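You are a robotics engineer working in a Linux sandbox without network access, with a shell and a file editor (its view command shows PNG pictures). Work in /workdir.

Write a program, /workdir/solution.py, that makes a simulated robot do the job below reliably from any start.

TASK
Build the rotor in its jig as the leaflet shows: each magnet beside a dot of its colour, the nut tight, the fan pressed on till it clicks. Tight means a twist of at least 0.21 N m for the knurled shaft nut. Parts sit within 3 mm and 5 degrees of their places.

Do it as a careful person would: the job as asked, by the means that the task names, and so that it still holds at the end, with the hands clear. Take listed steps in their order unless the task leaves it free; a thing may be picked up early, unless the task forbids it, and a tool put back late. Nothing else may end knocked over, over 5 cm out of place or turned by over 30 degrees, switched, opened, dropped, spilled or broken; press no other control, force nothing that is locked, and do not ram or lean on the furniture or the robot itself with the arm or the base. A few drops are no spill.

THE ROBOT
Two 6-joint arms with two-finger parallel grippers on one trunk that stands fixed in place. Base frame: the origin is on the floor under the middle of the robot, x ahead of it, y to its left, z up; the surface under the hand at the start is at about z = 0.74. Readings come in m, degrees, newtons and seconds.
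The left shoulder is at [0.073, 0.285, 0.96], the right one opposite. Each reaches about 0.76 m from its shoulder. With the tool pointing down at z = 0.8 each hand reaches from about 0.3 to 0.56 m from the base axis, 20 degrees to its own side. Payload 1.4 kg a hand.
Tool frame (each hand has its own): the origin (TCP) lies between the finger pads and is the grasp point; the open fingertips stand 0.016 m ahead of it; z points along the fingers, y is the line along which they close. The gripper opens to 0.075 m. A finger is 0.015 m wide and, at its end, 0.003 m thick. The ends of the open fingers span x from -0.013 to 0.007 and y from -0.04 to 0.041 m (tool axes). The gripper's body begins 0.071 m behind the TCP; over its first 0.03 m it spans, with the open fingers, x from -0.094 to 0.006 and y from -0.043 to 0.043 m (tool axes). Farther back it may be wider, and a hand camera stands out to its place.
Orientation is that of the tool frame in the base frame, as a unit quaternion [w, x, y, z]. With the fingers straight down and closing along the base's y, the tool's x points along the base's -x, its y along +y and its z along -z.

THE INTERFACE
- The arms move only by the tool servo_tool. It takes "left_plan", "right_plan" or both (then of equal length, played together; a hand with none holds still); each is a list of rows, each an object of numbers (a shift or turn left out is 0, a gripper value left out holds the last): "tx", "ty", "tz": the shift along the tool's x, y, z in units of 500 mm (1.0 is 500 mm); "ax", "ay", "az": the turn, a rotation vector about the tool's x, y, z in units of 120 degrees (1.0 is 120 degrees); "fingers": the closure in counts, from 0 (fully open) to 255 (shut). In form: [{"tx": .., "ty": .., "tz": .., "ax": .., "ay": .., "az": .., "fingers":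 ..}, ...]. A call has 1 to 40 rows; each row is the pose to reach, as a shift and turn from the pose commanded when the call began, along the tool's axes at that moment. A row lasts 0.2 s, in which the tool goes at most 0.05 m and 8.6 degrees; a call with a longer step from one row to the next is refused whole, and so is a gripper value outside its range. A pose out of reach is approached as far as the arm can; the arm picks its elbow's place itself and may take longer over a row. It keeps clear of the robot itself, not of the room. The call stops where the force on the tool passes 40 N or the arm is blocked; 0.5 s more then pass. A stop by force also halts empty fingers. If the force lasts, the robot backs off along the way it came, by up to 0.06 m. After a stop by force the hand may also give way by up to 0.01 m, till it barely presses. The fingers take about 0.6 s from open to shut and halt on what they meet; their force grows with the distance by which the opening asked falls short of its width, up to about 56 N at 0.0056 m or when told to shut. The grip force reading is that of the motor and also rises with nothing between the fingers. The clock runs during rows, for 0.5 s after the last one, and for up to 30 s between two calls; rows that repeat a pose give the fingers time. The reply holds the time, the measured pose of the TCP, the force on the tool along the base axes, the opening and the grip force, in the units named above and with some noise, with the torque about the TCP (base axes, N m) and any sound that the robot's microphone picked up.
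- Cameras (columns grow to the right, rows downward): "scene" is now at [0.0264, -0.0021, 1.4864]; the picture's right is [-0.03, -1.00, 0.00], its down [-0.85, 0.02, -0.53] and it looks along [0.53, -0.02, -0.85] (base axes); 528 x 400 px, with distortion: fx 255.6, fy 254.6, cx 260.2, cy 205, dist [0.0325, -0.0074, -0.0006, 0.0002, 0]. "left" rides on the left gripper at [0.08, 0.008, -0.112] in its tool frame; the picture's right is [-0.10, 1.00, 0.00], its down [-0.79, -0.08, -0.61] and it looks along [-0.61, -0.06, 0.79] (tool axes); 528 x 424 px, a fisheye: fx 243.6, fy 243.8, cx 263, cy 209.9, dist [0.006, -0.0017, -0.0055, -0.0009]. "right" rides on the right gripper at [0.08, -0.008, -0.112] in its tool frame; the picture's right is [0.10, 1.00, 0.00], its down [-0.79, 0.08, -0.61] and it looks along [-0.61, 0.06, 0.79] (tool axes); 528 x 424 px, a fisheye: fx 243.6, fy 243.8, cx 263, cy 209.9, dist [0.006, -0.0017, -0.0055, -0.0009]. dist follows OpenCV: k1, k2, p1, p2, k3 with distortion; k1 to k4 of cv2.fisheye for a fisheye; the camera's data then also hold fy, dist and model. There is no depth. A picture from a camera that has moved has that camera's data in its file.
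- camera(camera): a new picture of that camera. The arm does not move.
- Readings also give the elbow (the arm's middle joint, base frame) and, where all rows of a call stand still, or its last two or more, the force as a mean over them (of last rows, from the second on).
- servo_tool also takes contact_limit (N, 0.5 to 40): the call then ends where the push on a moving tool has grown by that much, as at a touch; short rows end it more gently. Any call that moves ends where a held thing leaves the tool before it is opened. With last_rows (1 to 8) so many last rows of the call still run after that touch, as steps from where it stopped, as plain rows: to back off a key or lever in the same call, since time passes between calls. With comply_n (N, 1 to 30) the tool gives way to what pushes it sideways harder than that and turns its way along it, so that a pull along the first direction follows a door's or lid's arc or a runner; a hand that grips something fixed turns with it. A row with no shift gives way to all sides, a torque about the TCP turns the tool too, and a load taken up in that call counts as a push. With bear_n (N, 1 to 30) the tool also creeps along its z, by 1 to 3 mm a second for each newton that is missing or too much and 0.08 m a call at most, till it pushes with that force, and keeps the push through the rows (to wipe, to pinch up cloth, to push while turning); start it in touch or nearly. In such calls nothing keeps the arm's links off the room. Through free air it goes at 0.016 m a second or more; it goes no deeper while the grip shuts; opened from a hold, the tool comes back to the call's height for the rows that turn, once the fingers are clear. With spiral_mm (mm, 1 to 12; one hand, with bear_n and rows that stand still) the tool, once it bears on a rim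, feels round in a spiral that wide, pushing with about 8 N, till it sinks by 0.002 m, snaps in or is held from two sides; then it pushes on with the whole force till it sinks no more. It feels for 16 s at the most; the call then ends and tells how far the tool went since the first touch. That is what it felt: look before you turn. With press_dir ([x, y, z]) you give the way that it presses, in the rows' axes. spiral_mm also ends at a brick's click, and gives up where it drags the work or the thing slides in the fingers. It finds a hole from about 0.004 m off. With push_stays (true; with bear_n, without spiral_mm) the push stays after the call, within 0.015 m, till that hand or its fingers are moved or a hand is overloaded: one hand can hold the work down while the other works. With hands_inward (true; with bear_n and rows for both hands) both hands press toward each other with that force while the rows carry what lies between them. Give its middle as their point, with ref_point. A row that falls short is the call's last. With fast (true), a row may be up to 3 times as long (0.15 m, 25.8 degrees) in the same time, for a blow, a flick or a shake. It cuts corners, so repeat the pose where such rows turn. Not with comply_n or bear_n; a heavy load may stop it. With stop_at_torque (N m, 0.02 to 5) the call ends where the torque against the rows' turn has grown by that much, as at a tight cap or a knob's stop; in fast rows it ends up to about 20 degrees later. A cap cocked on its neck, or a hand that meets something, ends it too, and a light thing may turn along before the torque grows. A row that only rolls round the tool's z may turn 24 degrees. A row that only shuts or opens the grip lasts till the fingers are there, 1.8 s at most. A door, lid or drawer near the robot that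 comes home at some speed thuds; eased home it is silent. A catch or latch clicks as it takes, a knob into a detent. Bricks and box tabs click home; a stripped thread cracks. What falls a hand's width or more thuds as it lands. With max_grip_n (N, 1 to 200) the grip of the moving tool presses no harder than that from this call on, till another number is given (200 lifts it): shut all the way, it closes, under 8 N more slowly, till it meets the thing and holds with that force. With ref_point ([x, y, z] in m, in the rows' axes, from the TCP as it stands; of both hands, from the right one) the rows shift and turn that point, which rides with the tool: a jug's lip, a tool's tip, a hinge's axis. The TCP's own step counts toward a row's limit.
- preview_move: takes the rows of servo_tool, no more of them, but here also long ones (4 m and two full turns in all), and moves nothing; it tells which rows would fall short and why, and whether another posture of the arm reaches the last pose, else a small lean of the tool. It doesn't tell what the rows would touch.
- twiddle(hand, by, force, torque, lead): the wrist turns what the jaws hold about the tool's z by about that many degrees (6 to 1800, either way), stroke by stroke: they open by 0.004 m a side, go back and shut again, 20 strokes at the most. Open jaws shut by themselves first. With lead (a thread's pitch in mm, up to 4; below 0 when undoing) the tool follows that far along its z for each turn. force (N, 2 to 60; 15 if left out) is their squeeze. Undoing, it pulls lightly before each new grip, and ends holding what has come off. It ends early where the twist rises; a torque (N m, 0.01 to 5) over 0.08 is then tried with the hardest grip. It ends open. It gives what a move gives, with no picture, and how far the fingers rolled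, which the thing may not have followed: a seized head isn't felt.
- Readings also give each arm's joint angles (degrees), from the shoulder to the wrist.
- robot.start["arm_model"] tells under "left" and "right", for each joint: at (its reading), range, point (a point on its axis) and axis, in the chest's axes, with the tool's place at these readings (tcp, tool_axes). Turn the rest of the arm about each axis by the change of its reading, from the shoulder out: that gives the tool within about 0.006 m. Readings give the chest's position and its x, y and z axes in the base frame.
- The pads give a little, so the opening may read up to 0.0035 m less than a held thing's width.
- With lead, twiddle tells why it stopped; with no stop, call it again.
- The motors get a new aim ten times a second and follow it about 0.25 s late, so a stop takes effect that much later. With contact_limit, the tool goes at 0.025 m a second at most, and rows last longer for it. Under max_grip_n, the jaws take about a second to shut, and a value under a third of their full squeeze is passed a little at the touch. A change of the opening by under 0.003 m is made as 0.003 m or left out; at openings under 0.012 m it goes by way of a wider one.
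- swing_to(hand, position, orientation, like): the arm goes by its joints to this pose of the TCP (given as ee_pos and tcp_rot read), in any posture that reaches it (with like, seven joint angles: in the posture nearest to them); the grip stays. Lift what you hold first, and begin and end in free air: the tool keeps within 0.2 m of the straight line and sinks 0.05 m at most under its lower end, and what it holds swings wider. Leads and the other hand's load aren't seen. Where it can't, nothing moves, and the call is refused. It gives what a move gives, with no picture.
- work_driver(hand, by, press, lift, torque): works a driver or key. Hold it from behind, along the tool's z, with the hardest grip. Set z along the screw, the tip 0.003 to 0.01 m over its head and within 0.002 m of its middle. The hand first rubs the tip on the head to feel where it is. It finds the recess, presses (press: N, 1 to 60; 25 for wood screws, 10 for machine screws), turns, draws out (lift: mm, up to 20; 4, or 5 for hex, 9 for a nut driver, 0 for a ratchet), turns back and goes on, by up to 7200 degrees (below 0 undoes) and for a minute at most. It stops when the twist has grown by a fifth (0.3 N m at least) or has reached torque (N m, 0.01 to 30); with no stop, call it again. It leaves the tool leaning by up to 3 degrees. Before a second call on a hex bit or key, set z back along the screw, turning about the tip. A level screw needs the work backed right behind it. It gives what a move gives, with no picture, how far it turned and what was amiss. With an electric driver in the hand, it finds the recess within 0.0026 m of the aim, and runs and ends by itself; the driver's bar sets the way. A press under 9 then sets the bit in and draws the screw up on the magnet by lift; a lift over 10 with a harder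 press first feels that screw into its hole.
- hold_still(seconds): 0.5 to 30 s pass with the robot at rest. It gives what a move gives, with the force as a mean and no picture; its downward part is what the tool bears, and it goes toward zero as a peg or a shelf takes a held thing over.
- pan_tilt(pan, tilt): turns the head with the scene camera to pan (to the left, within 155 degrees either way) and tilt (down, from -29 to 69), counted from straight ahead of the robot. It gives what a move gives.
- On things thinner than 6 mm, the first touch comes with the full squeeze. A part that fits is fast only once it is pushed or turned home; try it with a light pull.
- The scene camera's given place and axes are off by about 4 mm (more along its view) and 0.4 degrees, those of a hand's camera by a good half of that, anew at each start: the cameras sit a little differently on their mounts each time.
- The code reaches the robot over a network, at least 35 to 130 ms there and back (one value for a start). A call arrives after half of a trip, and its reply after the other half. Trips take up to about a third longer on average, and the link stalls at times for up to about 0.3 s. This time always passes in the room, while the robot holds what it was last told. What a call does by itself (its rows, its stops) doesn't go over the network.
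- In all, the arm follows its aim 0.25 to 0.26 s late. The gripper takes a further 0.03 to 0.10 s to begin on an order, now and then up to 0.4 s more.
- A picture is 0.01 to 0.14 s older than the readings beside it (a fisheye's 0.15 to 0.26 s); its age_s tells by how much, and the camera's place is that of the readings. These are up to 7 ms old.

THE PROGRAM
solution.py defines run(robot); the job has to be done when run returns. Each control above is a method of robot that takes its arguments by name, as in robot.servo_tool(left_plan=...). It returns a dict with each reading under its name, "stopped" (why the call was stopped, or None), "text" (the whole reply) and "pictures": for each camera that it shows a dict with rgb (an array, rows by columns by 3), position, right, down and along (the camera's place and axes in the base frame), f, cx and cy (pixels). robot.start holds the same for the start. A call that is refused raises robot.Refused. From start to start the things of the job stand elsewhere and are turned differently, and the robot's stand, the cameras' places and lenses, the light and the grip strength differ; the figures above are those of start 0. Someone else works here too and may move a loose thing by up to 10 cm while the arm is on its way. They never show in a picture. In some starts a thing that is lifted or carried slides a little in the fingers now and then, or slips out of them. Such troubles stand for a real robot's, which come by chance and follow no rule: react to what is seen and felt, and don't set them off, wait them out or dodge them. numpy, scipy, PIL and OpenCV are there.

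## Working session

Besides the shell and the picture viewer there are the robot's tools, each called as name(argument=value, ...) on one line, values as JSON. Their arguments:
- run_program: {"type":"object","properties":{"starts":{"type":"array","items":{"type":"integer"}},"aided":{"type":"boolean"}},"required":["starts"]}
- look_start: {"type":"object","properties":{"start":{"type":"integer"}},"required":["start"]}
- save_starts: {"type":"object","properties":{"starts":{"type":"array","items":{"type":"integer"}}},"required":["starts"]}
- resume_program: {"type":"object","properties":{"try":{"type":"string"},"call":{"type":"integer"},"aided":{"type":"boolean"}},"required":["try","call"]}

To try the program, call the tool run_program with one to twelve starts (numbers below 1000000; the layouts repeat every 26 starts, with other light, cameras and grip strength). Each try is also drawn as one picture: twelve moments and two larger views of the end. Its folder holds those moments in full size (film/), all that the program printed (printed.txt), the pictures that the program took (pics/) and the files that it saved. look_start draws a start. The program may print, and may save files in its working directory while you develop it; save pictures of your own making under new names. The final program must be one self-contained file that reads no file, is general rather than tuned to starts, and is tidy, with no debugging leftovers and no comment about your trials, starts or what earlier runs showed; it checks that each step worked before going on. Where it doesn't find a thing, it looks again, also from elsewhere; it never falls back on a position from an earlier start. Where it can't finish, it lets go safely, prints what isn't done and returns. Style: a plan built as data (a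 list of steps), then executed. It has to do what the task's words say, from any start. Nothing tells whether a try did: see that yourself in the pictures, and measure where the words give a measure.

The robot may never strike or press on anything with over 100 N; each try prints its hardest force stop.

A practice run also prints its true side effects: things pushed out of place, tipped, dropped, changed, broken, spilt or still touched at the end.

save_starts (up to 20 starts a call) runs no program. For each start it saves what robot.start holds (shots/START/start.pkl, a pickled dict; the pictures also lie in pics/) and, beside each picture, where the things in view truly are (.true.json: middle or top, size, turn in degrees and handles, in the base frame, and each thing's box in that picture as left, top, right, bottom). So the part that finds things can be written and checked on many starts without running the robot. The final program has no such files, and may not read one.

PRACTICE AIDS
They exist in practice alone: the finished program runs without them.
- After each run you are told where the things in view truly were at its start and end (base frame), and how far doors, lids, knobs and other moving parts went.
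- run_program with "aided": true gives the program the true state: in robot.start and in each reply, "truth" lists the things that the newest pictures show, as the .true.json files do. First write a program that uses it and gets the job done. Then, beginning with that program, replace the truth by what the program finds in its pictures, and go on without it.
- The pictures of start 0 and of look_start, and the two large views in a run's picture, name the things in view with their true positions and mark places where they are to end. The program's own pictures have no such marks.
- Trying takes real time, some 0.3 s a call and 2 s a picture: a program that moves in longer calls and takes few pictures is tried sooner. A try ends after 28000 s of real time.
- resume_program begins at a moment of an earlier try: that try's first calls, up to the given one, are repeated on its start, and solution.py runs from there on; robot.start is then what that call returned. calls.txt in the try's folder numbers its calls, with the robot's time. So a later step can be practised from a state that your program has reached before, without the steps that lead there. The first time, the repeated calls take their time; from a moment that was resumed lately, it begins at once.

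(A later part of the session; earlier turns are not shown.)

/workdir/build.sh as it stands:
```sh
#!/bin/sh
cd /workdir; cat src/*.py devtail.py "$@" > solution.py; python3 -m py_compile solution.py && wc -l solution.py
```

```bash
cd /workdir && cat src/f_plan.py src/g_bench.py
```

```text
# ---------------------------------------------------------------- choosing grips and ways

Grip = namedtuple("Grip", "tips width room force headings frame")
ANY_HEADING, ALONG, ACROSS = DEG * np.arange(-180, 180, 5), (0, np.pi), (np.pi / 2, -np.pi / 2)


def grip_on(lie, x, tips, width, room, force, headings):
    """A grip on a part that lies so: where along it, the fingertips' height, its width, extra opening, squeeze in N."""
    return Grip(tips * MM, width * MM, room * MM, force, headings, inverse(lie) @ pose([x * MM, 0, 0]))


GRIPS = {
    "shaft": [grip_on(STANDING, 0, 80, 12, 24, 45, ANY_HEADING),
              grip_on(ON_TIP, -24, 4, 12, 20, 200, ALONG), grip_on(ON_STUB, -21, 40, 12, 20, 200, ALONG)],
    "core": [grip_on(STANDING, 0, 12, 56, 19, 50, ANY_HEADING),
             grip_on(ON_RIM, -5, 19, 56, 19, 200, ALONG), grip_on(ON_RIM, 0, 20, 32, 20, 200, ACROSS)],
    "ring": [grip_on(STANDING, 0, 5.5, 28, 18, 40, ANY_HEADING)],
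    "nut": [grip_on(STANDING, 0, 4, 28, 16, 40, ANY_HEADING)],
    "fan": [grip_on(STANDING, 0, 3, 54, 18, 35, ANY_HEADING)],
    **dict.fromkeys(MAGNETS, [
        grip_on(STANDING, 0, 20, 16, 12, 50, ALONG), grip_on(STANDING, 0, 20, 5, 14, 50, ACROSS),
        *(grip_on(FLAT, x, 0.8, 16, 12, 50, ALONG) for x in (-9.5, 9.5)), grip_on(FLAT, 0, 0.8, 32, 12, 50, ACROSS),
        *(grip_on(ON_EDGE, x, 3, 5, 14, 50, ALONG) for x in (-8, 8)), grip_on(ON_EDGE, 0, 5, 32, 12, 50, ACROSS)]),
}
End = namedtuple("End", "poses rise opening")   # where a part may lie, how far it goes straight up, share of the opening
Hold = namedtuple("Hold", "cost hand grip tool picks")   # the tool's pose in the part's axes, the pose picked at each end
NO_HOLD = Hold(np.inf, None, None, None, None)
PAD, TIP = np.array([0, 0, 9 * MM]), np.array([5.9 * MM, 0, 15.6 * MM])
RUN_UP = 55 * MM
PITCHES = DEG * np.r_[10:55:2.5, 55:71:5]
PARKED = {hand: pose([0.22, 0.5 * SIDE[hand], 0.98], pointing(45 * DEG * SIDE[hand], 10 * DEG)) for hand in HANDS}


def cloud(shapes, step):
    return np.vstack([shape.edges(np.ones(3), step)[:, :3] for shape in shapes])


FINGER_CLOUD = {side: np.vstack([cloud(FINGERS[side][:3], 4 * MM), cloud(FINGERS[side][3:], 11 * MM)])
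                for side in FINGERS}
BODY_CLOUD = cloud(PALM + CAMERA_ARM, 12 * MM)


def finger_cloud(width):
    return np.vstack([points + [0, side * width / 2, 0] for side, points in FINGER_CLOUD.items()])


def distances(points, scene, far=25 * MM):
    """How near a cloud of points comes to each body of a scene."""
    out = np.full(len(scene), far)
    low, high = points.min(0), points.max(0)
    for k, (shapes, T) in enumerate(scene):
        for shape in shapes:
            middle = carry(T, shape.middle)
            if np.linalg.norm(middle - np.clip(middle, low, high)) < shape.bound + far:
                out[k] = min(out[k], shape.distance((points - T[:3, 3]) @ T[:3, :3]).min())
    return out


def clearance(points, scene, far=25 * MM):
    return distances(points, scene, far).min(initial=far)


def gripping(grip, heading, pitch):
    """The tool's pose in the axes of a part that it grips."""
    R = pointing(heading, pitch)
    return grip.frame @ pose(np.r_[-(R @ PAD)[:2], grip.tips - (R @ TIP)[2]], R)


def strain(hand, T):
    """The cost of working at the arm's limits."""
    ease = ease_of_reach(hand, T)
    return np.where(ease > 4, 60 / np.clip(ease, 4, 60) - 1, np.inf)


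def crowding(T, width, scene):
    """The cost of the hand's nearness to things, at a pose and on its last stretch there; the fingertips may graze."""
    fingers = carry(T, finger_cloud(width)) + UP * 2 * MM
    body = np.vstack([carry(backed(T, far), BODY_CLOUD) for far in np.linspace(0, RUN_UP, 4)])
    room = np.r_[distances(fingers, scene), distances(body, scene, 40 * MM) / 2 - 2 * MM, body[:, 2].min() - TABLE]
    return np.inf if room.min() < 0.5 * MM or fingers[:, 2].min() < TABLE else 12 * np.exp(-room / (3 * MM)).sum()


def best_hold(ends, grips, scene, hands=HANDS, failed=()):
    """The easiest hold on a part that serves at each of ends, and is unlike the tool poses that have failed."""
    options = []
    for grip in [grip for grip in grips if tilt_of(ends[0].poses[0] @ grip.frame) < 25 * DEG]:
        tools = np.array([gripping(grip, heading, pitch) for heading in grip.headings for pitch in PITCHES])
        for hand in hands:
            strains = []
            for end in ends:
                T = np.array(end.poses)[:, None] @ tools
                lean = ((np.arccos(-T[..., 2, 2]) / DEG - 27) / 15) ** 2 / len(ends)
                shunned = sum(8 * np.exp(-np.square((T - other) * [3, 3, 3, 10]).sum((-1, -2))) for other in failed)
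                strains.append(np.maximum(strain(hand, T), strain(hand, shifted(T, UP * end.rise))) + lean + shunned)
            least = sum(each.min(0) for each in strains)
            options += [(least[i], hand, grip, tools[i], [each[:, i] - each[:, i].min() for each in strains])
                        for i in np.flatnonzero(least < np.inf)]
    best = NO_HOLD
    for cost, hand, grip, tool, extras in sorted(options, key=lambda option: option[0]):
        picks = []
        for end, extra in zip(ends, extras):
            more, pick = np.inf, 0
            for k in np.argsort(extra)[:8]:
                if extra[k] < min(more, best.cost - cost):
                    crowd = crowding(end.poses[k] @ tool, grip.width + end.opening * grip.room, scene)
                    more, pick = min((more, pick), (extra[k] + crowd, k))
            cost, picks = cost + more, picks + [pick]
            if cost >= best.cost:
                break
        else:
            best = Hold(cost, hand, grip, tool, picks)
    return best


def best_swing(T, grip):
    """The hand, pitch, and first and last heading of the longest easy clockwise stroke round an upright part."""
    options = []
    for hand in HANDS:
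        out = T[:3, 3] - SHOULDER[hand]
        headings = np.arctan2(out[1], out[0]) + DEG * np.linspace(52, -52, 17)
        for pitch in DEG * np.arange(25, 46, 5):
            ease = ease_of_reach(hand, pose(T[:3, 3]) @ [gripping(grip, heading, pitch) for heading in headings])
            worth = np.minimum(ease[ease > 10], 20).sum() - abs(pitch / DEG - 30)
            options.append((worth, hand, pitch, headings[ease > 10]))
    _, hand, pitch, headings = max(options, key=lambda option: option[0])
    return hand, pitch, headings[0], headings[-1]


def along(start, goal, step, angle):
    """Poses from start, left out, to goal, along a straight line."""
    whole = gap(start, goal)
    count = int(max(np.linalg.norm(whole[:3]) / step, np.linalg.norm(whole[3:]) / angle)) + 1
    return [nudged(start, whole * (i + 1) / count) for i in range(count)]


def between(hand, start, goal, step, angle):
    """Poses from start, left out, to goal, along a straight line of the joints."""
    q0, q1 = joints_for(hand, start)[0], joints_for(hand, goal)[0]
    poses = np.array([forward(hand, q0 + (q1 - q0) * share)[0] for share in np.linspace(0, 1, 7)])
    legs = np.array([gap(a, b) for a, b in zip(poses, poses[1:])])
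    count = 6 * max(np.linalg.norm(legs[:, :3], axis=1).max() / step, np.linalg.norm(legs[:, 3:], axis=1).max() / angle)
    return [forward(hand, q0 + (q1 - q0) * share)[0] for share in np.linspace(0, 1, int(count) + 2)[1:]]


def inward(hand, T):
    """The level direction from a pose toward a shoulder."""
    return unit((SHOULDER[hand] - T[:3, 3]) * [1, 1, 0])


def lifted(hand, T, height):
    """T raised to a height, and drawn toward the shoulder as far as the arm needs for it."""
    choices = [shifted(T, UP * max(height - T[2, 3], 0) + inward(hand, T) * far) for far in np.arange(0, 0.25, 0.01)]
    return max(choices, key=lambda choice: min(ease_of_reach(hand, choice), 12))


def backed(tool, far):
    return shifted(tool, far * unit(UP * 0.4 - tool[:3, 2]))


def level_axes(tool):
    """A level pose at the finger pads, with y along the line on which they close."""
    return upright(*carry(tool, PAD), np.arctan2(-tool[0, 1], tool[1, 1]))


def route(hand, start, goal, points, scene):
    """The corners of a low way for the hand's cloud of points that keeps clear of a scene."""
    def room(T):
        cloud_there = carry(T, points)
        return min(clearance(cloud_there, scene), cloud_there[:, 2].min() - TABLE)

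    def tightness(corners):
        worst = 0.0
        for a, b in zip([start] + corners, corners):
            for T in between(hand, a, b, 12 * MM, 5 * DEG):
                needed = min(own + 0.25 * np.linalg.norm(T[:3, 3] - end[:3, 3]) for end, own in ends)
                worst = max(worst, min(needed, 22 * MM) - room(T))
        return worst

    ends = [(T, min(room(T), 8 * MM) - 2 * MM) for T in (start, goal)]
    ways = [[goal]] + [[lifted(hand, T, height) for T in (start, goal) if T[2, 3] < height] + [goal]
                       for height in np.arange(0.82, 1.05, 0.03)]
    tried = []
    for corners in ways:
        tried.append((tightness(corners), corners))
        if tried[-1][0] <= 0:
            break
    return min(tried, key=lambda way: way[0])[1]


# ---------------------------------------------------------------- looking at the bench

FOUND, PROPPED = spread(15, 15, 0.1, 0.1, 0.1, 6), spread(10, 10, 4, 6, 6, 6)
RESTING = spread(1.5, 1.5, 0.1, 0.1, 0.1, 2)
WOBBLE = spread(0, 0, 0.03, 0.25, 0.25, 0.3)
SLIP = spread(0.06, 0.01, 0.08, 0.04, 0.3, 0.3)
ABOVE, ASIDE = (15 * DEG, 40 * MM, 160 * MM), (25 * DEG, -55 * MM, 140 * MM)   # the tool's pitch, lead and height
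LOOKOUTS = {hand: [pose([x, y * SIDE[hand], z], pointing(heading * DEG * SIDE[hand], pitch * DEG))
                   for x, y, z, heading, pitch in ((0.36, 0.16, 0.97, -15, 10), (0.48, 0.12, 0.93, -30, 25),
                                                   (0.5, 0.33, 0.95, 0, 15))] for hand in HANDS}


class Bench:
    """Keeps track of where everything is."""

    def __init__(self, robot):
        self.rig = Rig(robot)
        self.world, self.arms = self.rig.world, self.rig.arms
        self.part, self.magnets, self.dots, self.rotor, self.picture = {}, [], [], None, None
        self.tried = []

    def look(self, hand, slips=(1,), **options):
        """Take a picture and learn from it; a held part may have shifted in the fingers since the last."""
        self.picture, arm = self.rig.picture(hand), self.arms[hand]
        if self.rotor:
            self.world.doubt(self.rotor, WOBBLE, self.world.pose(self.part["jig"]) @ pose(UP * 27 * MM))
        for slip in slips:
            if arm.held:
                rolls = arm.held.kind not in MAGNETS
                self.world.doubt(arm.held, slip * SLIP * [1, 1, 1, 1, 1, 1 if rolls else 0.1], level_axes(arm.tool))
            shares = self.world.observe(hand, self.picture, **options)
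            if not arm.held or shares.get(arm.held, 0) > GOOD_SHARE:
                break
        return shares

    def sees(self, hand, thing, share=FAIR_SHARE):
        return self.look(hand).get(thing, 0) > share

    def parked(self, hand):
        return np.linalg.norm(gap(self.arms[hand].tool, PARKED[hand])[:3]) < 50 * MM

    def park(self, but=None):
        for hand in HANDS:
            if hand != but and not self.parked(hand):
                self.arms[hand].travel(PARKED[hand])

    def survey(self):
        """Find everything with the head's camera, then learn each arm's errors from its own camera."""
        for thing in list(self.world.things):
            self.world.remove(thing)
        for arm in self.arms.values():
            arm.line(shifted(arm.tool, UP * max(0.97 - arm.tool[2, 3], 0)), 30 * MM)
        self.park()
        self.rig.call("pan_tilt", pan=0, tilt=55)
        picture = self.rig.picture("scene")
        view = self.world.view("scene", picture)
        self.world.add("leaflet", view.leaflet(), RESTING)
        for kinds in (("holder", "jig", "stand"), ("fan", "core", "shaft", "ring", "nut")):
            view.blank(self.world.standing())
            for kind, fit in view.find({kind: LOOKS[kind][:1] for kind in kinds}).items():
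                self.part[kind] = self.world.add(kind, fit.pose if fit.likeness else upright(*BENCH[1], TABLE), FOUND)
                self.part[kind].shapes = LOOKS[kind][0].shapes
        self.world.observe("scene", picture)
        for hand, arm in self.arms.items():
            self.park(but=hand)
            for lookout in LOOKOUTS[hand][:2]:
                arm.travel(lookout)
                self.look(hand, fingers=True)

    def inspect(self, thing, stance=ABOVE, slant=0.0, share=FAIR_SHARE):
        """Look at a thing from near by; gives the view, if it is there."""
        pitch, lead, height = stance
        centre, options = carry(self.world.pose(thing), thing.shapes[0].middle * self.toppled(thing)), []
        for hand in HANDS:
            out = centre - SHOULDER[hand]
            heading = np.arctan2(out[1], out[0]) + slant
            wish = pose([*centre[:2] + polar(lead, heading), TABLE + height], pointing(heading, pitch))
            goal = lifted(hand, wish, centre[2] + 120 * MM if lead > 0 else 0)
            cost = np.linalg.norm(gap(wish, goal)[:2]) + 0.1 * np.linalg.norm(out) + 0.025 * self.parked(hand)
            options.append((cost, hand, goal))
        _, hand, goal = min(options, key=lambda option: option[0])
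        self.park(but=hand)
        if self.arms[hand].width < OPEN - 8 * MM:
            self.arms[hand].grip(OPEN)
        self.arms[hand].travel(goal)
        return self.world.view(hand, self.picture) if self.sees(hand, thing, share) else None

    def overviews(self):
        """Views of the bench from one place after another."""
        self.park()
        yield self.world.view("scene", self.rig.picture("scene"))
        for hand, arm in self.arms.items():
            for lookout in LOOKOUTS[hand]:
                self.park(but=hand)
                arm.travel(lookout)
                self.look(hand)
                yield self.world.view(hand, self.picture)

    def toppled(self, thing):
        return tilt_of(self.world.pose(thing)) > 25 * DEG

    def spot(self, thing, view):
        """Seek a thing in a view, however it may lie; tells whether it was found."""
        if thing.kind in MAGNETS:
            view.blank(self.world.scene(thing, *(self.part[kind] for kind in ("holder", "stand", "jig"))))
            view.keep(thing.kind)
        else:
            view.blank(self.world.scene(thing))
        fit = view.find({thing.kind: LOOKS[thing.kind]})[thing.kind]
        if fit.likeness > 0.4:
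            thing.shapes = fit.shapes
            alone = clearance(carry(fit.pose, cloud(fit.shapes, 3 * MM)), self.world.standing(thing)) > 3 * MM
            self.world.put(thing, fit.pose, FOUND if alone else PROPPED, about=pose(carry(fit.pose, fit.shapes[0].middle)))
        return fit.likeness > 0.4

    def examine(self, thing):
        """See from near by and from several sides how a thing lies; gives the last view, if it is there."""
        return (self.spot(thing, self.inspect(thing, share=-1)) and self.inspect(thing, slant=-40 * DEG)
                and self.inspect(thing, slant=40 * DEG, share=GOOD_SHARE))

    def seek(self, thing):
        """Seek a thing all over the bench; gives a near view of it."""
        for overview in self.overviews():
            view = self.spot(thing, overview) and self.examine(thing)
            if view:
                return view
        raise Trouble(f"the {thing.kind} can't be found")

    def locate(self, thing):
        """Look at a thing from near by, and seek it if it has gone; gives the view."""
        if thing.kind in MAGNETS or self.toppled(thing):
            view = self.examine(thing)
        else:
            thing.shapes = LOOKS[thing.kind][0].shapes
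            self.world.doubt(thing, RESTING)
            view = self.inspect(thing, share=0.85 if thing.kind == "holder" else GOOD_SHARE)
        view = view or self.seek(thing)
        if thing.kind in KEYED and not self.toppled(thing):
            self.read_mark(thing, view)
        return view

    def read_mark(self, thing, view):
        """Find how a shaft or core is turned, from its white mark, and the colours of the core's dots."""
        shapes = core_shapes(["purple"] * 6) if thing.kind == "core" else SHAPES["shaft"]
        yaws = DEG * np.arange(-180, 180, 4)
        for slant in (50 * DEG, -50 * DEG, None):
            at = self.world.pose(thing)[:3, 3]
            misfit = view.choose([[(shapes, upright(*at, yaw))] for yaw in yaws], view.window(shapes, pose(at), 0))
            best = yaws[misfit.argmin()]
            rival = misfit[np.abs(wrap(yaws - best)) > 14 * DEG].min()
            if rival - misfit.min() > 0.1 * (np.median(misfit) - misfit.min()) + 1 or not slant:
                break
            view = self.inspect(thing, slant=slant) or view
        T = upright(*at, best)
        if thing.kind == "core":
            dots = carry(T, np.array([[*polar(DOT_RADIUS, angle), 32] for angle in SLOTS]) * MM)
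            self.dots = ["red" if red - blue > 0.5 else "blue" for red, blue in view.tints(dots)]
            shapes = core_shapes(self.dots)
        thing.shapes = shapes
        self.world.put(thing, T, spread(0.7, 0.7, 0.2, 0.3, 0.3, 3))

    def read_magnets(self):
        """See which pockets of the holder still have a magnet, and of which colour."""
        holder = self.part["holder"]
        while self.magnets:
            self.world.remove(self.magnets.pop())
        view = self.locate(holder)
        seen, holder.shapes = self.world.pose(holder), SHAPES["holder"]
        self.world.put(holder, upright(*seen[:2, 3], TABLE, yaw_of(seen)), spread(0.7, 0.7, 0.1, 0.1, 0.1, 0.7))
        for x, y in POCKETS:
            T = self.world.pose(holder) @ upright(x * MM, y * MM, POCKET_FLOOR, np.pi / 2)
            red, blue = np.median(view.tints(carry(T, np.outer([16, 18, 20], UP) * MM)), axis=0)
            if red > 0.75 or blue > 0.12:
                self.magnets.append(self.world.add("red" if red > 0.75 else "blue", T, spread(0.7, 0.7, 0.1, 0.7, 0.7, 2)))
```

```bash
cd /workdir && cat src/h_hands.py
```

```text
# ---------------------------------------------------------------- moving parts about

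# A part may go to any of several like frames on a carrier. Heights over the frame: where the part is in full view,
# where it meets the work, where it is let go and where it comes to rest. The fingers open by a share of their room.
Place = namedtuple("Place", "carrier frames show entry free rest opening")
ANY_YAW = [upright(0, 0, 0, yaw) for yaw in FULL_TURN]
# Where to peck, in mm along and across the hand's heading and degrees of twist. A part that meets a rim slides onward.
PECKS = [(0, 0, 0), (0, 0, 0), (-1.3, 0, 0), (1.3, 0, 0), (0, 1.2, 4), (0, -1.2, -4), (-2.8, 0, 0), (2.8, 0, 0),
         (0, 0, 9), (0, 0, -9)]
SLOT_PECKS = [(-1.3, 0, 0), (-1.3, 0, 0), (-2.7, 0, 0), (0, 0, 0), (-1.3, 0.8, 0), (-1.3, -0.8, 0), (-2.7, 0.8, 0),
              (-2.7, -0.8, 0), (1.2, 0, 0), (-4, 0, 0)]
EASY_HOLD = 9


class Handler(Bench):
    """Picks parts up and puts them in places."""

    def origin(self, place):
        return self.world.pose(place.carrier) if place.carrier else pose(UP * TABLE)

    def at(self, place, height, frame=0):
        return self.origin(place) @ shifted(place.frames[frame], UP * height)

    def end(self, place):
        poses = [self.at(place, place.free, frame) for frame in range(len(place.frames))]
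        return End(poses, place.show - place.free, place.opening)

    def offset(self, thing, place):
        """Where a thing is, counted from a place."""
        return carry(inverse(self.origin(place)), self.world.pose(thing)[:3, 3]) - place.frames[0][:3, 3]

    def rise(self, thing):
        """How far a part has to go straight up to come clear of everything."""
        points, scene = carry(self.world.pose(thing), cloud(thing.shapes, 3 * MM)), self.world.standing(thing)
        return next((up for up in MM * np.arange(20, 100, 5) if clearance(points + UP * up, scene) > 8 * MM), 100 * MM)

    def hold_for(self, thing, place, start=None):
        """The easiest hold for taking a part to a place, from where it is or from another place."""
        here = self.end(start) if start else End([self.world.pose(thing)], self.rise(thing), 1)
        return best_hold([here, self.end(place)], GRIPS[thing.kind], self.world.standing(thing), failed=self.tried)

    def stopovers(self, thing, lie=STANDING):
        """Places where a part can be set down, each with a cost: free spots on the bench, and the shaft's stand."""
        scene, wobbly = self.world.standing(thing), thing.kind == "shaft" and lie is STANDING
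        grid = [np.array([x, y, 0]) for x in np.arange(0.33, 0.61, 0.03) for y in np.arange(-0.39, 0.4, 0.03)]
        free = [spot for spot in grid if clearance(spot[None] + UP * (TABLE + 3 * MM), scene, 70 * MM) > 60 * MM]
        places = [(0, Place(self.part["stand"], ANY_YAW, *MM * np.array([40, 28, 12, 6]), 1))] if wobbly else []
        for y in (0, 0.14, -0.14, 0.28, -0.28):
            spot = min(free, key=lambda spot: np.hypot(spot[0] - 0.42, spot[1] - y))
            frames = [shifted(T, spot) @ lie for T in ANY_YAW]
            places.append((20 * wobbly, Place(None, frames, 12 * MM, 0, -2 * MM if lie is STANDING else MM, 0, 1)))
        return places

    def lie_of(self, thing):
        T = self.world.pose(thing)
        return min((look.lie for look in LOOKS[thing.kind]), key=lambda lie: tilt_of(T @ inverse(lie)))

    def bring(self, thing, place):
        """Move a part to its place; where no one grip serves, set it down on the way or draw it nearer."""
        for _ in range(5):
            cost, hold, stop = self.best_way(thing, place)
            if cost == np.inf:
                self.drag(thing)
            else:
                arm = self.pick(thing, hold)
                self.set_down(arm, stop._replace(frames=[stop.frames[hold.picks[1]]]), hold.grip)
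                if stop is place:
                    return
            self.locate(thing)
        raise Trouble(f"no grip on the {thing.kind} serves")

    def best_way(self, thing, place):
        """The cost, the first hold and the first stop of the easiest way to a place; a toppled part is first stood up."""
        lie = self.lie_of(thing)
        goals = [(0, place)] if lie is STANDING else self.stopovers(thing)
        ways = [(cost + hold.cost, hold, goal) for cost, goal in goals for hold in [self.hold_for(thing, goal)]]
        easy = EASY_HOLD * (1 if lie is STANDING else 2)
        for cost, stop in self.stopovers(thing, lie):
            for frames in [[frame] for frame in stop.frames] if thing.kind in KEYED + MAGNETS else [stop.frames]:
                there, room = stop._replace(frames=frames), min(way[0] for way in ways) - 1.3 * easy - cost
                first = self.hold_for(thing, there) if room > 0 else NO_HOLD
                if first.cost < room:
                    second = min(more + self.hold_for(thing, goal, there).cost for more, goal in goals[:2])
                    ways.append((easy + cost + first.cost + min(second, 60), first, there))
        return min(ways, key=lambda way: way[0])

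    def approach(self, arm, thing, tool, width):
        """Bring the opened hand to a pose that is given in a thing's axes."""
        self.park(but=arm.hand)
        arm.grip(width)
        self.tried.append(self.world.pose(thing) @ tool)
        arm.travel(backed(self.tried[-1], RUN_UP))
        for height, tries in ((4 * MM, 1), (0, 8), (0, 0)):
            if not self.sees(arm.hand, thing):
                raise Trouble(f"the {thing.kind} isn't where it was")
            arm.settle(shifted(self.world.pose(thing) @ tool, UP * height), PAD, (0.9 * MM, 0.9 * MM, 0.8 * DEG), tries)

    def pick(self, thing, hold):
        arm = self.arms[hold.hand]
        self.approach(arm, thing, hold.tool, hold.grip.width + hold.grip.room)
        arm.shut_on(hold.grip, thing.kind)
        self.attach(arm, thing)
        self.lift(arm)
        return arm

    def attach(self, arm, thing):
        """The closing fingers centre a part and square it to their pads."""
        tool, T = arm.tool, self.world.pose(thing)
        across, pads = tool[:3, 1], level_axes(tool)
        own = across @ T[:3, :3]
        own = own * (np.abs(own) == np.abs(own).max() if thing.kind in MAGNETS or abs(own[2]) > 0.7 else [1, 1, 0])
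        R = turn(np.cross(T[:3, :3] @ unit(own), across)) @ T[:3, :3]
        height = (pads[:3, 3] - T[:3, 3]) @ T[:3, 2]
        middle = carry(T, UP * height)
        T = pose(middle - across * ((middle - tool[:3, 3]) @ across) - R[:, 2] * height, R)
        self.world.put(thing, T, spread(0.6, 0.3, 0.8, 0.4, 0.7, 0.5 if thing.kind in MAGNETS else 2), arm.hand, pads)
        arm.held, arm.held_width = thing, arm.width

    def lift(self, arm):
        arm.line(shifted(arm.tool, UP * self.rise(arm.held)), 6 * MM)

    def tool_for(self, arm, place, height, dodge=(0, 0, 0)):
        """The tool's pose with the held part at a height over a place, but shifted and twisted by dodge."""
        tool = nudged(self.at(place, height), [0, 0, 0, 0, 0, dodge[2] * DEG]) @ inverse(arm.held.base)
        return shifted(tool, level_axes(tool)[:3, :2] @ dodge[:2] * MM)

    def set_down(self, arm, place, grip):
        thing, twist = arm.held, 0
        arm.travel(self.tool_for(arm, place, place.show))
        if place.carrier:
            twist = self.enter(arm, place)
        else:
            self.sees_held(arm)
            self.line_up(arm, place, place.show)
        self.lower(arm, place, twist)
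        self.release(arm, grip.width + place.opening * grip.room)
        self.world.put(thing, self.at(place, place.rest), RESTING)

    def sees_held(self, arm):
        """See how the held part sits in the fingers, even if it has slid a good way."""
        return self.look(arm.hand, slips=(4, 15, 45)).get(arm.held, 0) > FAIR_SHARE

    def line_up(self, arm, place, height, dodge=(0, 0, 0)):
        """Look and correct till the held part hangs at a height over its place."""
        arm.line(self.tool_for(arm, place, height, dodge), 6 * MM)
        for _ in range(5):
            self.look(arm.hand)
            before = arm.tool
            arm.settle(self.tool_for(arm, place, height, dodge), arm.held.base[:3, 3], (0.6 * MM, 1.3 * MM, 1.2 * DEG))
            if np.linalg.norm(gap(before, arm.tool)[:3]) < 2 * MM:
                return

    def feel(self, arm, place, height, dodge):
        """Move the held part toward a height, though it may be in touch, and see where it has got to."""
        arm.line(self.tool_for(arm, place, height, dodge), 2.5 * MM)
        self.world.loosen(self.world.play[arm.hand], PLAY)
        self.look(arm.hand, slips=(2,))
        return self.offset(arm.held, place)

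    def enter(self, arm, place):
        """Peck at the work till the held part goes on or in; gives the twist with which it did."""
        magnet = arm.held.kind in MAGNETS
        for dodge in SLOT_PECKS if magnet else PECKS:
            if self.sees_held(arm):
                self.line_up(arm, place, place.entry + 4 * MM, dodge)
                x, y, z = self.feel(arm, place, place.entry - 4 * MM, dodge)
                if z < place.entry - 1.3 * MM or np.hypot(x, y) < (1.5 if magnet else 3 + np.hypot(*dodge[:2])) * MM:
                    if self.feel(arm, place, place.entry - 9 * MM, (0, 0, 0) if magnet else dodge)[2] < place.entry - 4.5 * MM:
                        return dodge[2]
                arm.follow(along(arm.tool, self.tool_for(arm, place, place.entry + 6 * MM), 4 * MM, DEG), rest=0)
            arm.line(self.tool_for(arm, place, place.show, dodge))
        self.tried.append(arm.tool)
        raise Trouble(f"the {arm.held.kind} won't go on")

    def lower(self, arm, place, twist):
        """Let the held part down, twisting it where it binds."""
        height = self.offset(arm.held, place)[2]
        while height > place.free + 2 * MM:
            for more in (0, 2, -2) if arm.held.kind in MAGNETS else (0, 4, -4, 9, -9, 15, -15):
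                now = self.feel(arm, place, max(height - 10 * MM, place.free - 2 * MM), (0, 0, twist + more))[2]
                if now < max(height - 3 * MM, place.free + 2 * MM):
                    height, twist = now, twist + more
                    break
            else:
                return

    def release(self, arm, opening):
        """Take the strain off the arm, open the fingers and draw back."""
        arm.line(arm.tool)
        self.world.put(arm.held, self.world.pose(arm.held), RESTING)
        arm.held = None
        arm.grip(opening)
        arm.line(backed(arm.tool, 50 * MM), 8 * MM)

    def tips_on(self, thing, point, width, hands=HANDS):
        """The easiest hold on a thing that has the fingertips, width apart, just over a point."""
        grip = grip_on(STANDING, 0, 1.5, width / MM, 0, 0, ANY_HEADING)
        hold = best_hold([End([pose(point)], 5 * MM, 0)], [grip], self.world.standing(thing), hands, self.tried)
        return hold._replace(tool=inverse(self.world.pose(thing)) @ pose(point) @ hold.tool) if hold.hand else hold

    def press(self, thing, hold, pushes, shift=None):
        """Press on a thing with the fingertips, ever harder till just after it snaps; or press and draw it along by shift."""
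        if not hold.hand:
            raise Trouble(f"the {thing.kind} is out of reach")
        arm, last = self.arms[hold.hand], 0
        self.approach(arm, thing, hold.tool, hold.grip.width)
        rotation = arm.tool[:3, :3]
        for push in pushes:
            snapped = self.rig.snapped
            arm.bear(rotation, np.linspace(last, push, 4))
            last = push
            if snapped:
                break
        if shift is not None:
            arm.bear(rotation, np.full(12, last), shift)
        arm.bear(rotation, np.linspace(last, 0, 4))
        arm.line(backed(arm.tool, 50 * MM), 6 * MM)

    def drag(self, thing):
        """Slide a part that can't be gripped where it is toward an arm, with the fingertips on its top."""
        T, scene, options = self.world.pose(thing), self.world.standing(thing), []
        points = carry(T, cloud(thing.shapes, 4 * MM))
        top = points[points[:, 2] > points[:, 2].max() - MM]
        for hand in HANDS:
            way = max((turn(UP * angle * DEG) @ inward(hand, T) for angle in (0, 20, -20, 40, -40, 80, -80)),
                      key=lambda way: min(clearance(points + way * far * MM + UP * 3 * MM, scene, 15 * MM) for far in (20, 55)))
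            point = top.mean(0) + 0.5 * np.ptp(top @ way) * way * (0.2 if self.toppled(thing) else 0.65)
            options.append((self.tips_on(thing, point, 0, [hand]), way * 55 * MM))
        hold, shift = min(options, key=lambda option: option[0].cost)
        self.press(thing, hold, (4, 8), shift)
        self.world.put(thing, shifted(T, shift), FOUND)

    def let_go(self):
        """After a mishap: set down what is held, and draw the hands back."""
        for hand, arm in self.arms.items():
            if arm.held:
                self.lift(arm)
                tool, scene = inverse(arm.held.base), self.world.standing()
                grip = grip_on(STANDING, 0, 0, arm.width / MM, min(16, (OPEN - arm.width) / MM), 0, ())

                def effort(option):
                    T = self.at(option[1], option[1].free) @ tool
                    return option[0] + strain(hand, T) + crowding(T, grip.width + grip.room, scene)

                places = [(cost + 40 * (look.lie is not STANDING), place._replace(frames=[frame]))
                          for look in LOOKS[arm.held.kind]
                          for cost, place in self.stopovers(arm.held, look.lie) for frame in place.frames]
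                self.set_down(arm, min(places, key=effort)[1], grip)
            elif not self.parked(hand):
                arm.grip(min(arm.width + 12 * MM, OPEN))
                arm.line(lifted(hand, backed(arm.tool, 20 * MM), min(arm.tool[2, 3] + 50 * MM, 0.95)), 8 * MM)
```

```bash
cd /workdir && cat src/i_job.py; sed -n 30,95p src/b_vision.py
```

```text
# ---------------------------------------------------------------- the job

SEATS = {   # mm over the bench at which a part's foot is in full view, meets the work, is let go and comes to rest
    "shaft": (49.5, 37.5, 22, 17), "core": (141.5, 129.5, 60, 55), "magnet": (122, 87, 72, 55),
    "ring": (141.5, 129.5, 90, 87), "nut": (141.5, 129.5, 112, 107), "fan": (141.5, 129.5, 120, 115),
}
NUT_HOME, FAN_HOME = 100 * MM, 112 * MM
TIGHT = 0.21
WIND_UP = 8 * DEG   # by which the shaft turns along in the jig's socket


class Job(Handler):
    """Each step of the job, and the check that goes with it."""

    twist = 0.0

    def place_of(self, kind):
        frames = [np.eye(4)] if kind in KEYED else ANY_YAW
        return Place(self.rotor or self.part["jig"], frames, *np.array(SEATS[kind]) * MM, 1)

    def join(self, thing, height):
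        """From now on count a part as one with the rotor."""
        T = self.world.pose(thing) @ pose(-UP * height)
        self.world.remove(thing)
        self.rotor = self.rotor or self.world.add("rotor", T, RESTING)
        self.rotor.shapes = self.rotor.shapes + [shape.raised(height) for shape in thing.shapes]
        if thing.kind in KEYED:
            self.world.put(self.rotor, pose([*T[:2, 3], TABLE], T[:3, :3]), spread(0.7, 0.7, 0.3, 0.7, 0.7, 1.5))

    def rests_at(self, kind, height, within):
        """Look from the side whether a part sits on the work at a height."""
        thing, place = self.part[kind], self.place_of(kind)
        before = self.world.pose(thing)
        self.world.put(thing, self.at(place, height), spread(0.7, 0.7, 2.5, 0.7, 0.7, 3))
        if not self.inspect(thing, ASIDE):
            self.world.put(thing, before, spread(2, 2, 4, 1, 1, 3))
            return False
        return self.offset(thing, place)[2] < height + within

    def surveyed(self):
        return bool(self.inspect(self.part["jig"]))

    def mount(self, kind):
        self.rig.snapped = False
        self.locate(self.part[kind])
        self.bring(self.part[kind], self.place_of(kind))

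    def mounted(self, kind):
        rest = self.place_of(kind).rest
        there = self.rests_at(kind, rest, 2.5 * MM)
        if there and kind not in ("nut", "fan"):
            self.join(self.part[kind], rest)
        return there

    def slot_place(self, slot):
        frames = [upright(*polar(SLOT_RADIUS * MM, SLOTS[slot]), 0, SLOTS[slot] + flip) for flip in (0, np.pi)]
        return Place(self.rotor, frames, *np.array(SEATS["magnet"]) * MM, 0.5)

    def insert(self, slot):
        """Put a magnet of the colour of the slot's dot into it: one that has gone astray, else the handiest in the holder."""
        place, colour = self.slot_place(slot), self.dots[slot]
        self.read_magnets()
        stock = [magnet for magnet in self.magnets if magnet.kind == colour]
        if len(stock) < self.dots[slot:].count(colour):
            stock = [self.world.add(colour, upright(*BENCH[1], TABLE), FOUND)]
            self.magnets += stock
            self.seek(stock[0])
        magnet = min(stock, key=lambda magnet: self.hold_for(magnet, place).cost)
        self.bring(magnet, place)
        self.magnets.remove(magnet)
        self.world.remove(magnet)

    def stands_out(self, slot):
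        """How far the magnet stands out of a slot; None if there is none."""
        place, colour = self.slot_place(slot), self.dots[slot]
        view = self.inspect(self.rotor, (20 * DEG, -25 * MM, 150 * MM))
        if not view:
            raise Trouble("the rotor can't be seen")
        flush = ([slot_shape(slot, colour).raised(place.rest)], self.world.pose(self.rotor))
        heights, scene = MM * np.array([0, 3, 6, 10, 14, 18, 23, 28]), self.world.scene()
        scenes = [scene + [flush, (SHAPES[colour], self.at(place, place.rest + height))] for height in heights]
        misfit = view.choose([scene] + scenes, view.window(SHAPES[colour], self.at(place, place.entry - 2 * MM), 2))
        return [None, *heights][misfit.argmin()]

    def inserted(self, slot):
        """Look whether the slot is filled, and push down a magnet that has stuck."""
        place = self.slot_place(slot)
        for _ in range(4):
            height = self.stands_out(slot)
            if not height:
                break
            top = self.at(place, place.entry + height)[:3, 3]
            self.press(self.rotor, self.tips_on(self.rotor, top, 0), (4, 4, 6, 8))
        if height == 0:
            self.rotor.shapes = self.rotor.shapes + [slot_shape(slot, self.dots[slot]).raised(place.rest)]
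        return height == 0

    def tighten(self):
        """Run the nut down stroke by stroke till it is tight; then turn the rotor back to the middle of its play."""
        nut, grip = self.part["nut"], GRIPS["nut"][0]._replace(tips=4.7 * MM, force=200)
        hand, pitch, first, last = best_swing(self.world.pose(nut), grip)
        arm, stations = self.arms[hand], np.linspace(first, last, 7)

        def tool(heading):
            return pose(self.world.pose(nut)[:3, 3]) @ gripping(grip, heading, pitch)

        def swing(start, end):
            arm.follow([tool(heading) for heading in np.linspace(start, end, int(abs(end - start) / (6.5 * DEG)) + 2)[1:]])
            return self.rig.state[hand + "_torque"][2]

        def shut(heading):
            self.world.doubt(nut, spread(0.3, 0.3, 0.7, 0.3, 0.3, 0))
            self.look(hand)
            arm.settle(tool(heading), PAD, (1.3 * MM, 1.1 * MM, 2 * DEG), tries=4)
            arm.shut_on(grip, "nut")

        self.approach(arm, nut, inverse(self.world.pose(nut)) @ tool(first), grip.width + grip.room)
        legs = [(start, end, swing(start, end)) for start, end in zip(stations, stations[1:])]
        end, twists, tight = last, [], False
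        for _ in range(45):
            swing(end, first)
            shut(first)
            for count, (start, end, friction) in enumerate(legs):
                twist = swing(start, end) - friction
                twists = twists + [twist] if twist > 0.6 * TIGHT else []
                tight = len(twists) > 1 and twist > 1.55 * TIGHT or len(twists) > 7
                if tight or min(len(twists), count + 1) > 2:
                    break
            arm.grip(grip.width + grip.room)
            if tight:
                swing(end, end + WIND_UP)
                shut(end + WIND_UP)
                swing(end + WIND_UP, end + 2 * WIND_UP)
                arm.grip(grip.width + grip.room)
                self.twist = max(twists)
                break
        arm.line(backed(arm.tool, 50 * MM), 8 * MM)

    def tightened(self):
        done = self.rests_at("nut", NUT_HOME, 2 * MM) and self.twist >= TIGHT
        if done:
            self.join(self.part["nut"], NUT_HOME)
        return done

    def press_fan(self):
        fan = self.part["fan"]
        self.press(fan, self.tips_on(fan, carry(self.world.pose(fan), UP * 15 * MM), 16 * MM), (6, 12, 17, 22, 27, 32, 36, 36))

    def fan_pressed(self):
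        return self.rests_at("fan", FAN_HOME, 2.5 * MM) and self.rig.snapped

    def hands_clear(self):
        return all(self.parked(hand) for hand in HANDS)

    def attempt(self, step):
        """Do a step till its check passes, and put things right after each mishap."""
        self.tried.clear()
        for _ in range(TRIES):
            for action in (step.do, step.check):
                try:
                    if action(self, *step.arguments) and action is step.check:
                        return True
                except Trouble as trouble:
                    print(f"{step.text}: {trouble}")
                    self.recover()
        return False

    def recover(self):
        for _ in range(3):
            try:
                return self.let_go()
            except Trouble as trouble:
                print(f"letting go: {trouble}")


TRIES = 5
Step = namedtuple("Step", "text do check arguments", defaults=[()])
PLAN = [
    Step("find the jig and the parts", Job.survey, Job.surveyed),
    Step("set the shaft into the jig", Job.mount, Job.mounted, ("shaft",)),
    Step("slide the core onto the shaft", Job.mount, Job.mounted, ("core",)),
    *(Step(f"put a magnet into slot {slot + 1}", Job.insert, Job.inserted, (slot,)) for slot in range(6)),
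    Step("lay the end ring on", Job.mount, Job.mounted, ("ring",)),
    Step("set the nut on", Job.mount, Job.mounted, ("nut",)),
    Step("screw the nut tight", Job.tighten, Job.tightened),
    Step("set the fan on", Job.mount, Job.mounted, ("fan",)),
    Step("press the fan home", Job.press_fan, Job.fan_pressed),
    Step("take the hands clear", Job.park, Job.hands_clear),
]


def run(robot):
    job = Job(robot)
    for number, step in enumerate(PLAN):
        if not job.attempt(step):
            job.attempt(PLAN[-1])
            print("Not done:", "; ".join(step.text for step in PLAN[number:-1]))
            return
    print(f"The rotor is built: the nut took {job.twist:.2f} N m and the fan clicked.")
            t = np.arctan2(r, z)
            t2 = np.minimum(t * t, 1.5)
            s = t * (1 + t2 * (k[0] + t2 * (k[1] + t2 * (k[2] + t2 * k[3])))) / r
            x, y = x * s, y * s
        else:
            x, y = x / np.maximum(z, 1e-3), y / np.maximum(z, 1e-3)
            r2 = np.minimum(x * x + y * y, 3.0)
            s = 1 + r2 * (k[0] + r2 * (k[1] + r2 * k[4]))
            x, y = (x * s + 2 * k[2] * x * y + k[3] * (r2 + 2 * x * x),
                    y * s + k[2] * (r2 + 2 * y * y) + 2 * k[3] * x * y)
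        return np.stack([x, y], -1) * self.scale + self.centre

    def directions(self, uv):
        n = (np.asarray(uv, float).reshape(-1, 1, 2) - self.centre) / self.scale
        undo = cv2.fisheye.undistortPoints if self.fisheye else cv2.undistortPoints
        n = undo(n, np.eye(3), self.dist)[:, 0]
        return unit(np.c_[n, np.ones(len(n))])

    def holds(self, uv):
        inside = ((uv > 4) & (uv < np.array(self.rgb.shape[1::-1]) - 5)).all(-1)
        return inside & (np.linalg.norm(uv - self.centre, axis=-1) < (1.03 * self.f if self.fisheye else np.inf))

    def sample(self, v, image=None):
        uv = self.pixels(v).astype(np.float32)
        return cv2.remap(self.rgb if image is None else image, uv[..., 0], uv[..., 1], cv2.INTER_LINEAR,
                         borderMode=cv2.BORDER_REPLICATE)


def cast(scene, eye, rays):
    """Depth, colour and owner of what each ray meets in a scene of (shapes, pose) bodies."""
    depth, colour, owner = np.full(len(rays), np.inf), np.zeros(len(rays), int), np.full(len(rays), -1)
    for k, (shapes, T) in enumerate(scene):
        o, d = (eye - T[:3, 3]) @ T[:3, :3], rays @ T[:3, :3]
        for shape in shapes:
            to = shape.middle - o
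            near = np.flatnonzero(to @ to - (d @ to) ** 2 < shape.bound ** 2)
            if len(near):
                t, c = shape.hit(o, d[near])
                first = t < depth[near]
                depth[near[first]], colour[near[first]], owner[near[first]] = t[first], c[first], k
    return depth, colour, owner


class Outline:
    """Points on the edges that a camera should see, with the colour step expected across each."""

    def __init__(self, scene, picture, camera, bodies, spacing=3.5):
        self.picture, self.camera, eye = picture, camera, camera[:3, 3]
        found = [np.zeros((0, 7))]
        for k in bodies:
            shapes, T = scene[k]
            local = (eye - T[:3, 3]) @ T[:3, :3]
            step = np.linalg.norm(local - shapes[0].middle) * spacing / picture.f
            e = np.vstack([shape.edges(local, step) for shape in shapes
                           if shape.outline and (not shape.paint or unit(local - shape.middle)[2] > 0.22)])
            found.append(np.c_[carry(T, e[:, :3]), e[:, 3:] @ T[:3, :3].T, np.full(len(e), k)])
        e = np.vstack(found)
        e = e[picture.holds(picture.pixels((e[:, :3] - eye) @ camera[:3, :3]))]
        distance = np.linalg.norm(e[:, :3] - eye, axis=1)
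        ray = (e[:, :3] - eye) / distance[:, None]
        normal = unit(np.cross(ray, e[:, 3:6]))
        beside = [unit(ray + s * normal / picture.f) for s in (-1, 0, 1)]
        depth, colour, owner = (a.reshape(3, -1) for a in cast(scene, eye, np.vstack(beside)))
        step = PALETTE[colour[2]] - PALETTE[colour[0]]
        heed = np.minimum(HEED[colour[0]], HEED[colour[2]])
        shown = (depth[1] > distance - 1.2 * MM) & (depth.min(0) > distance - 12 * MM)
```

```bash
cd /workdir && ./build.sh
```

```text
1887 solution.py
```

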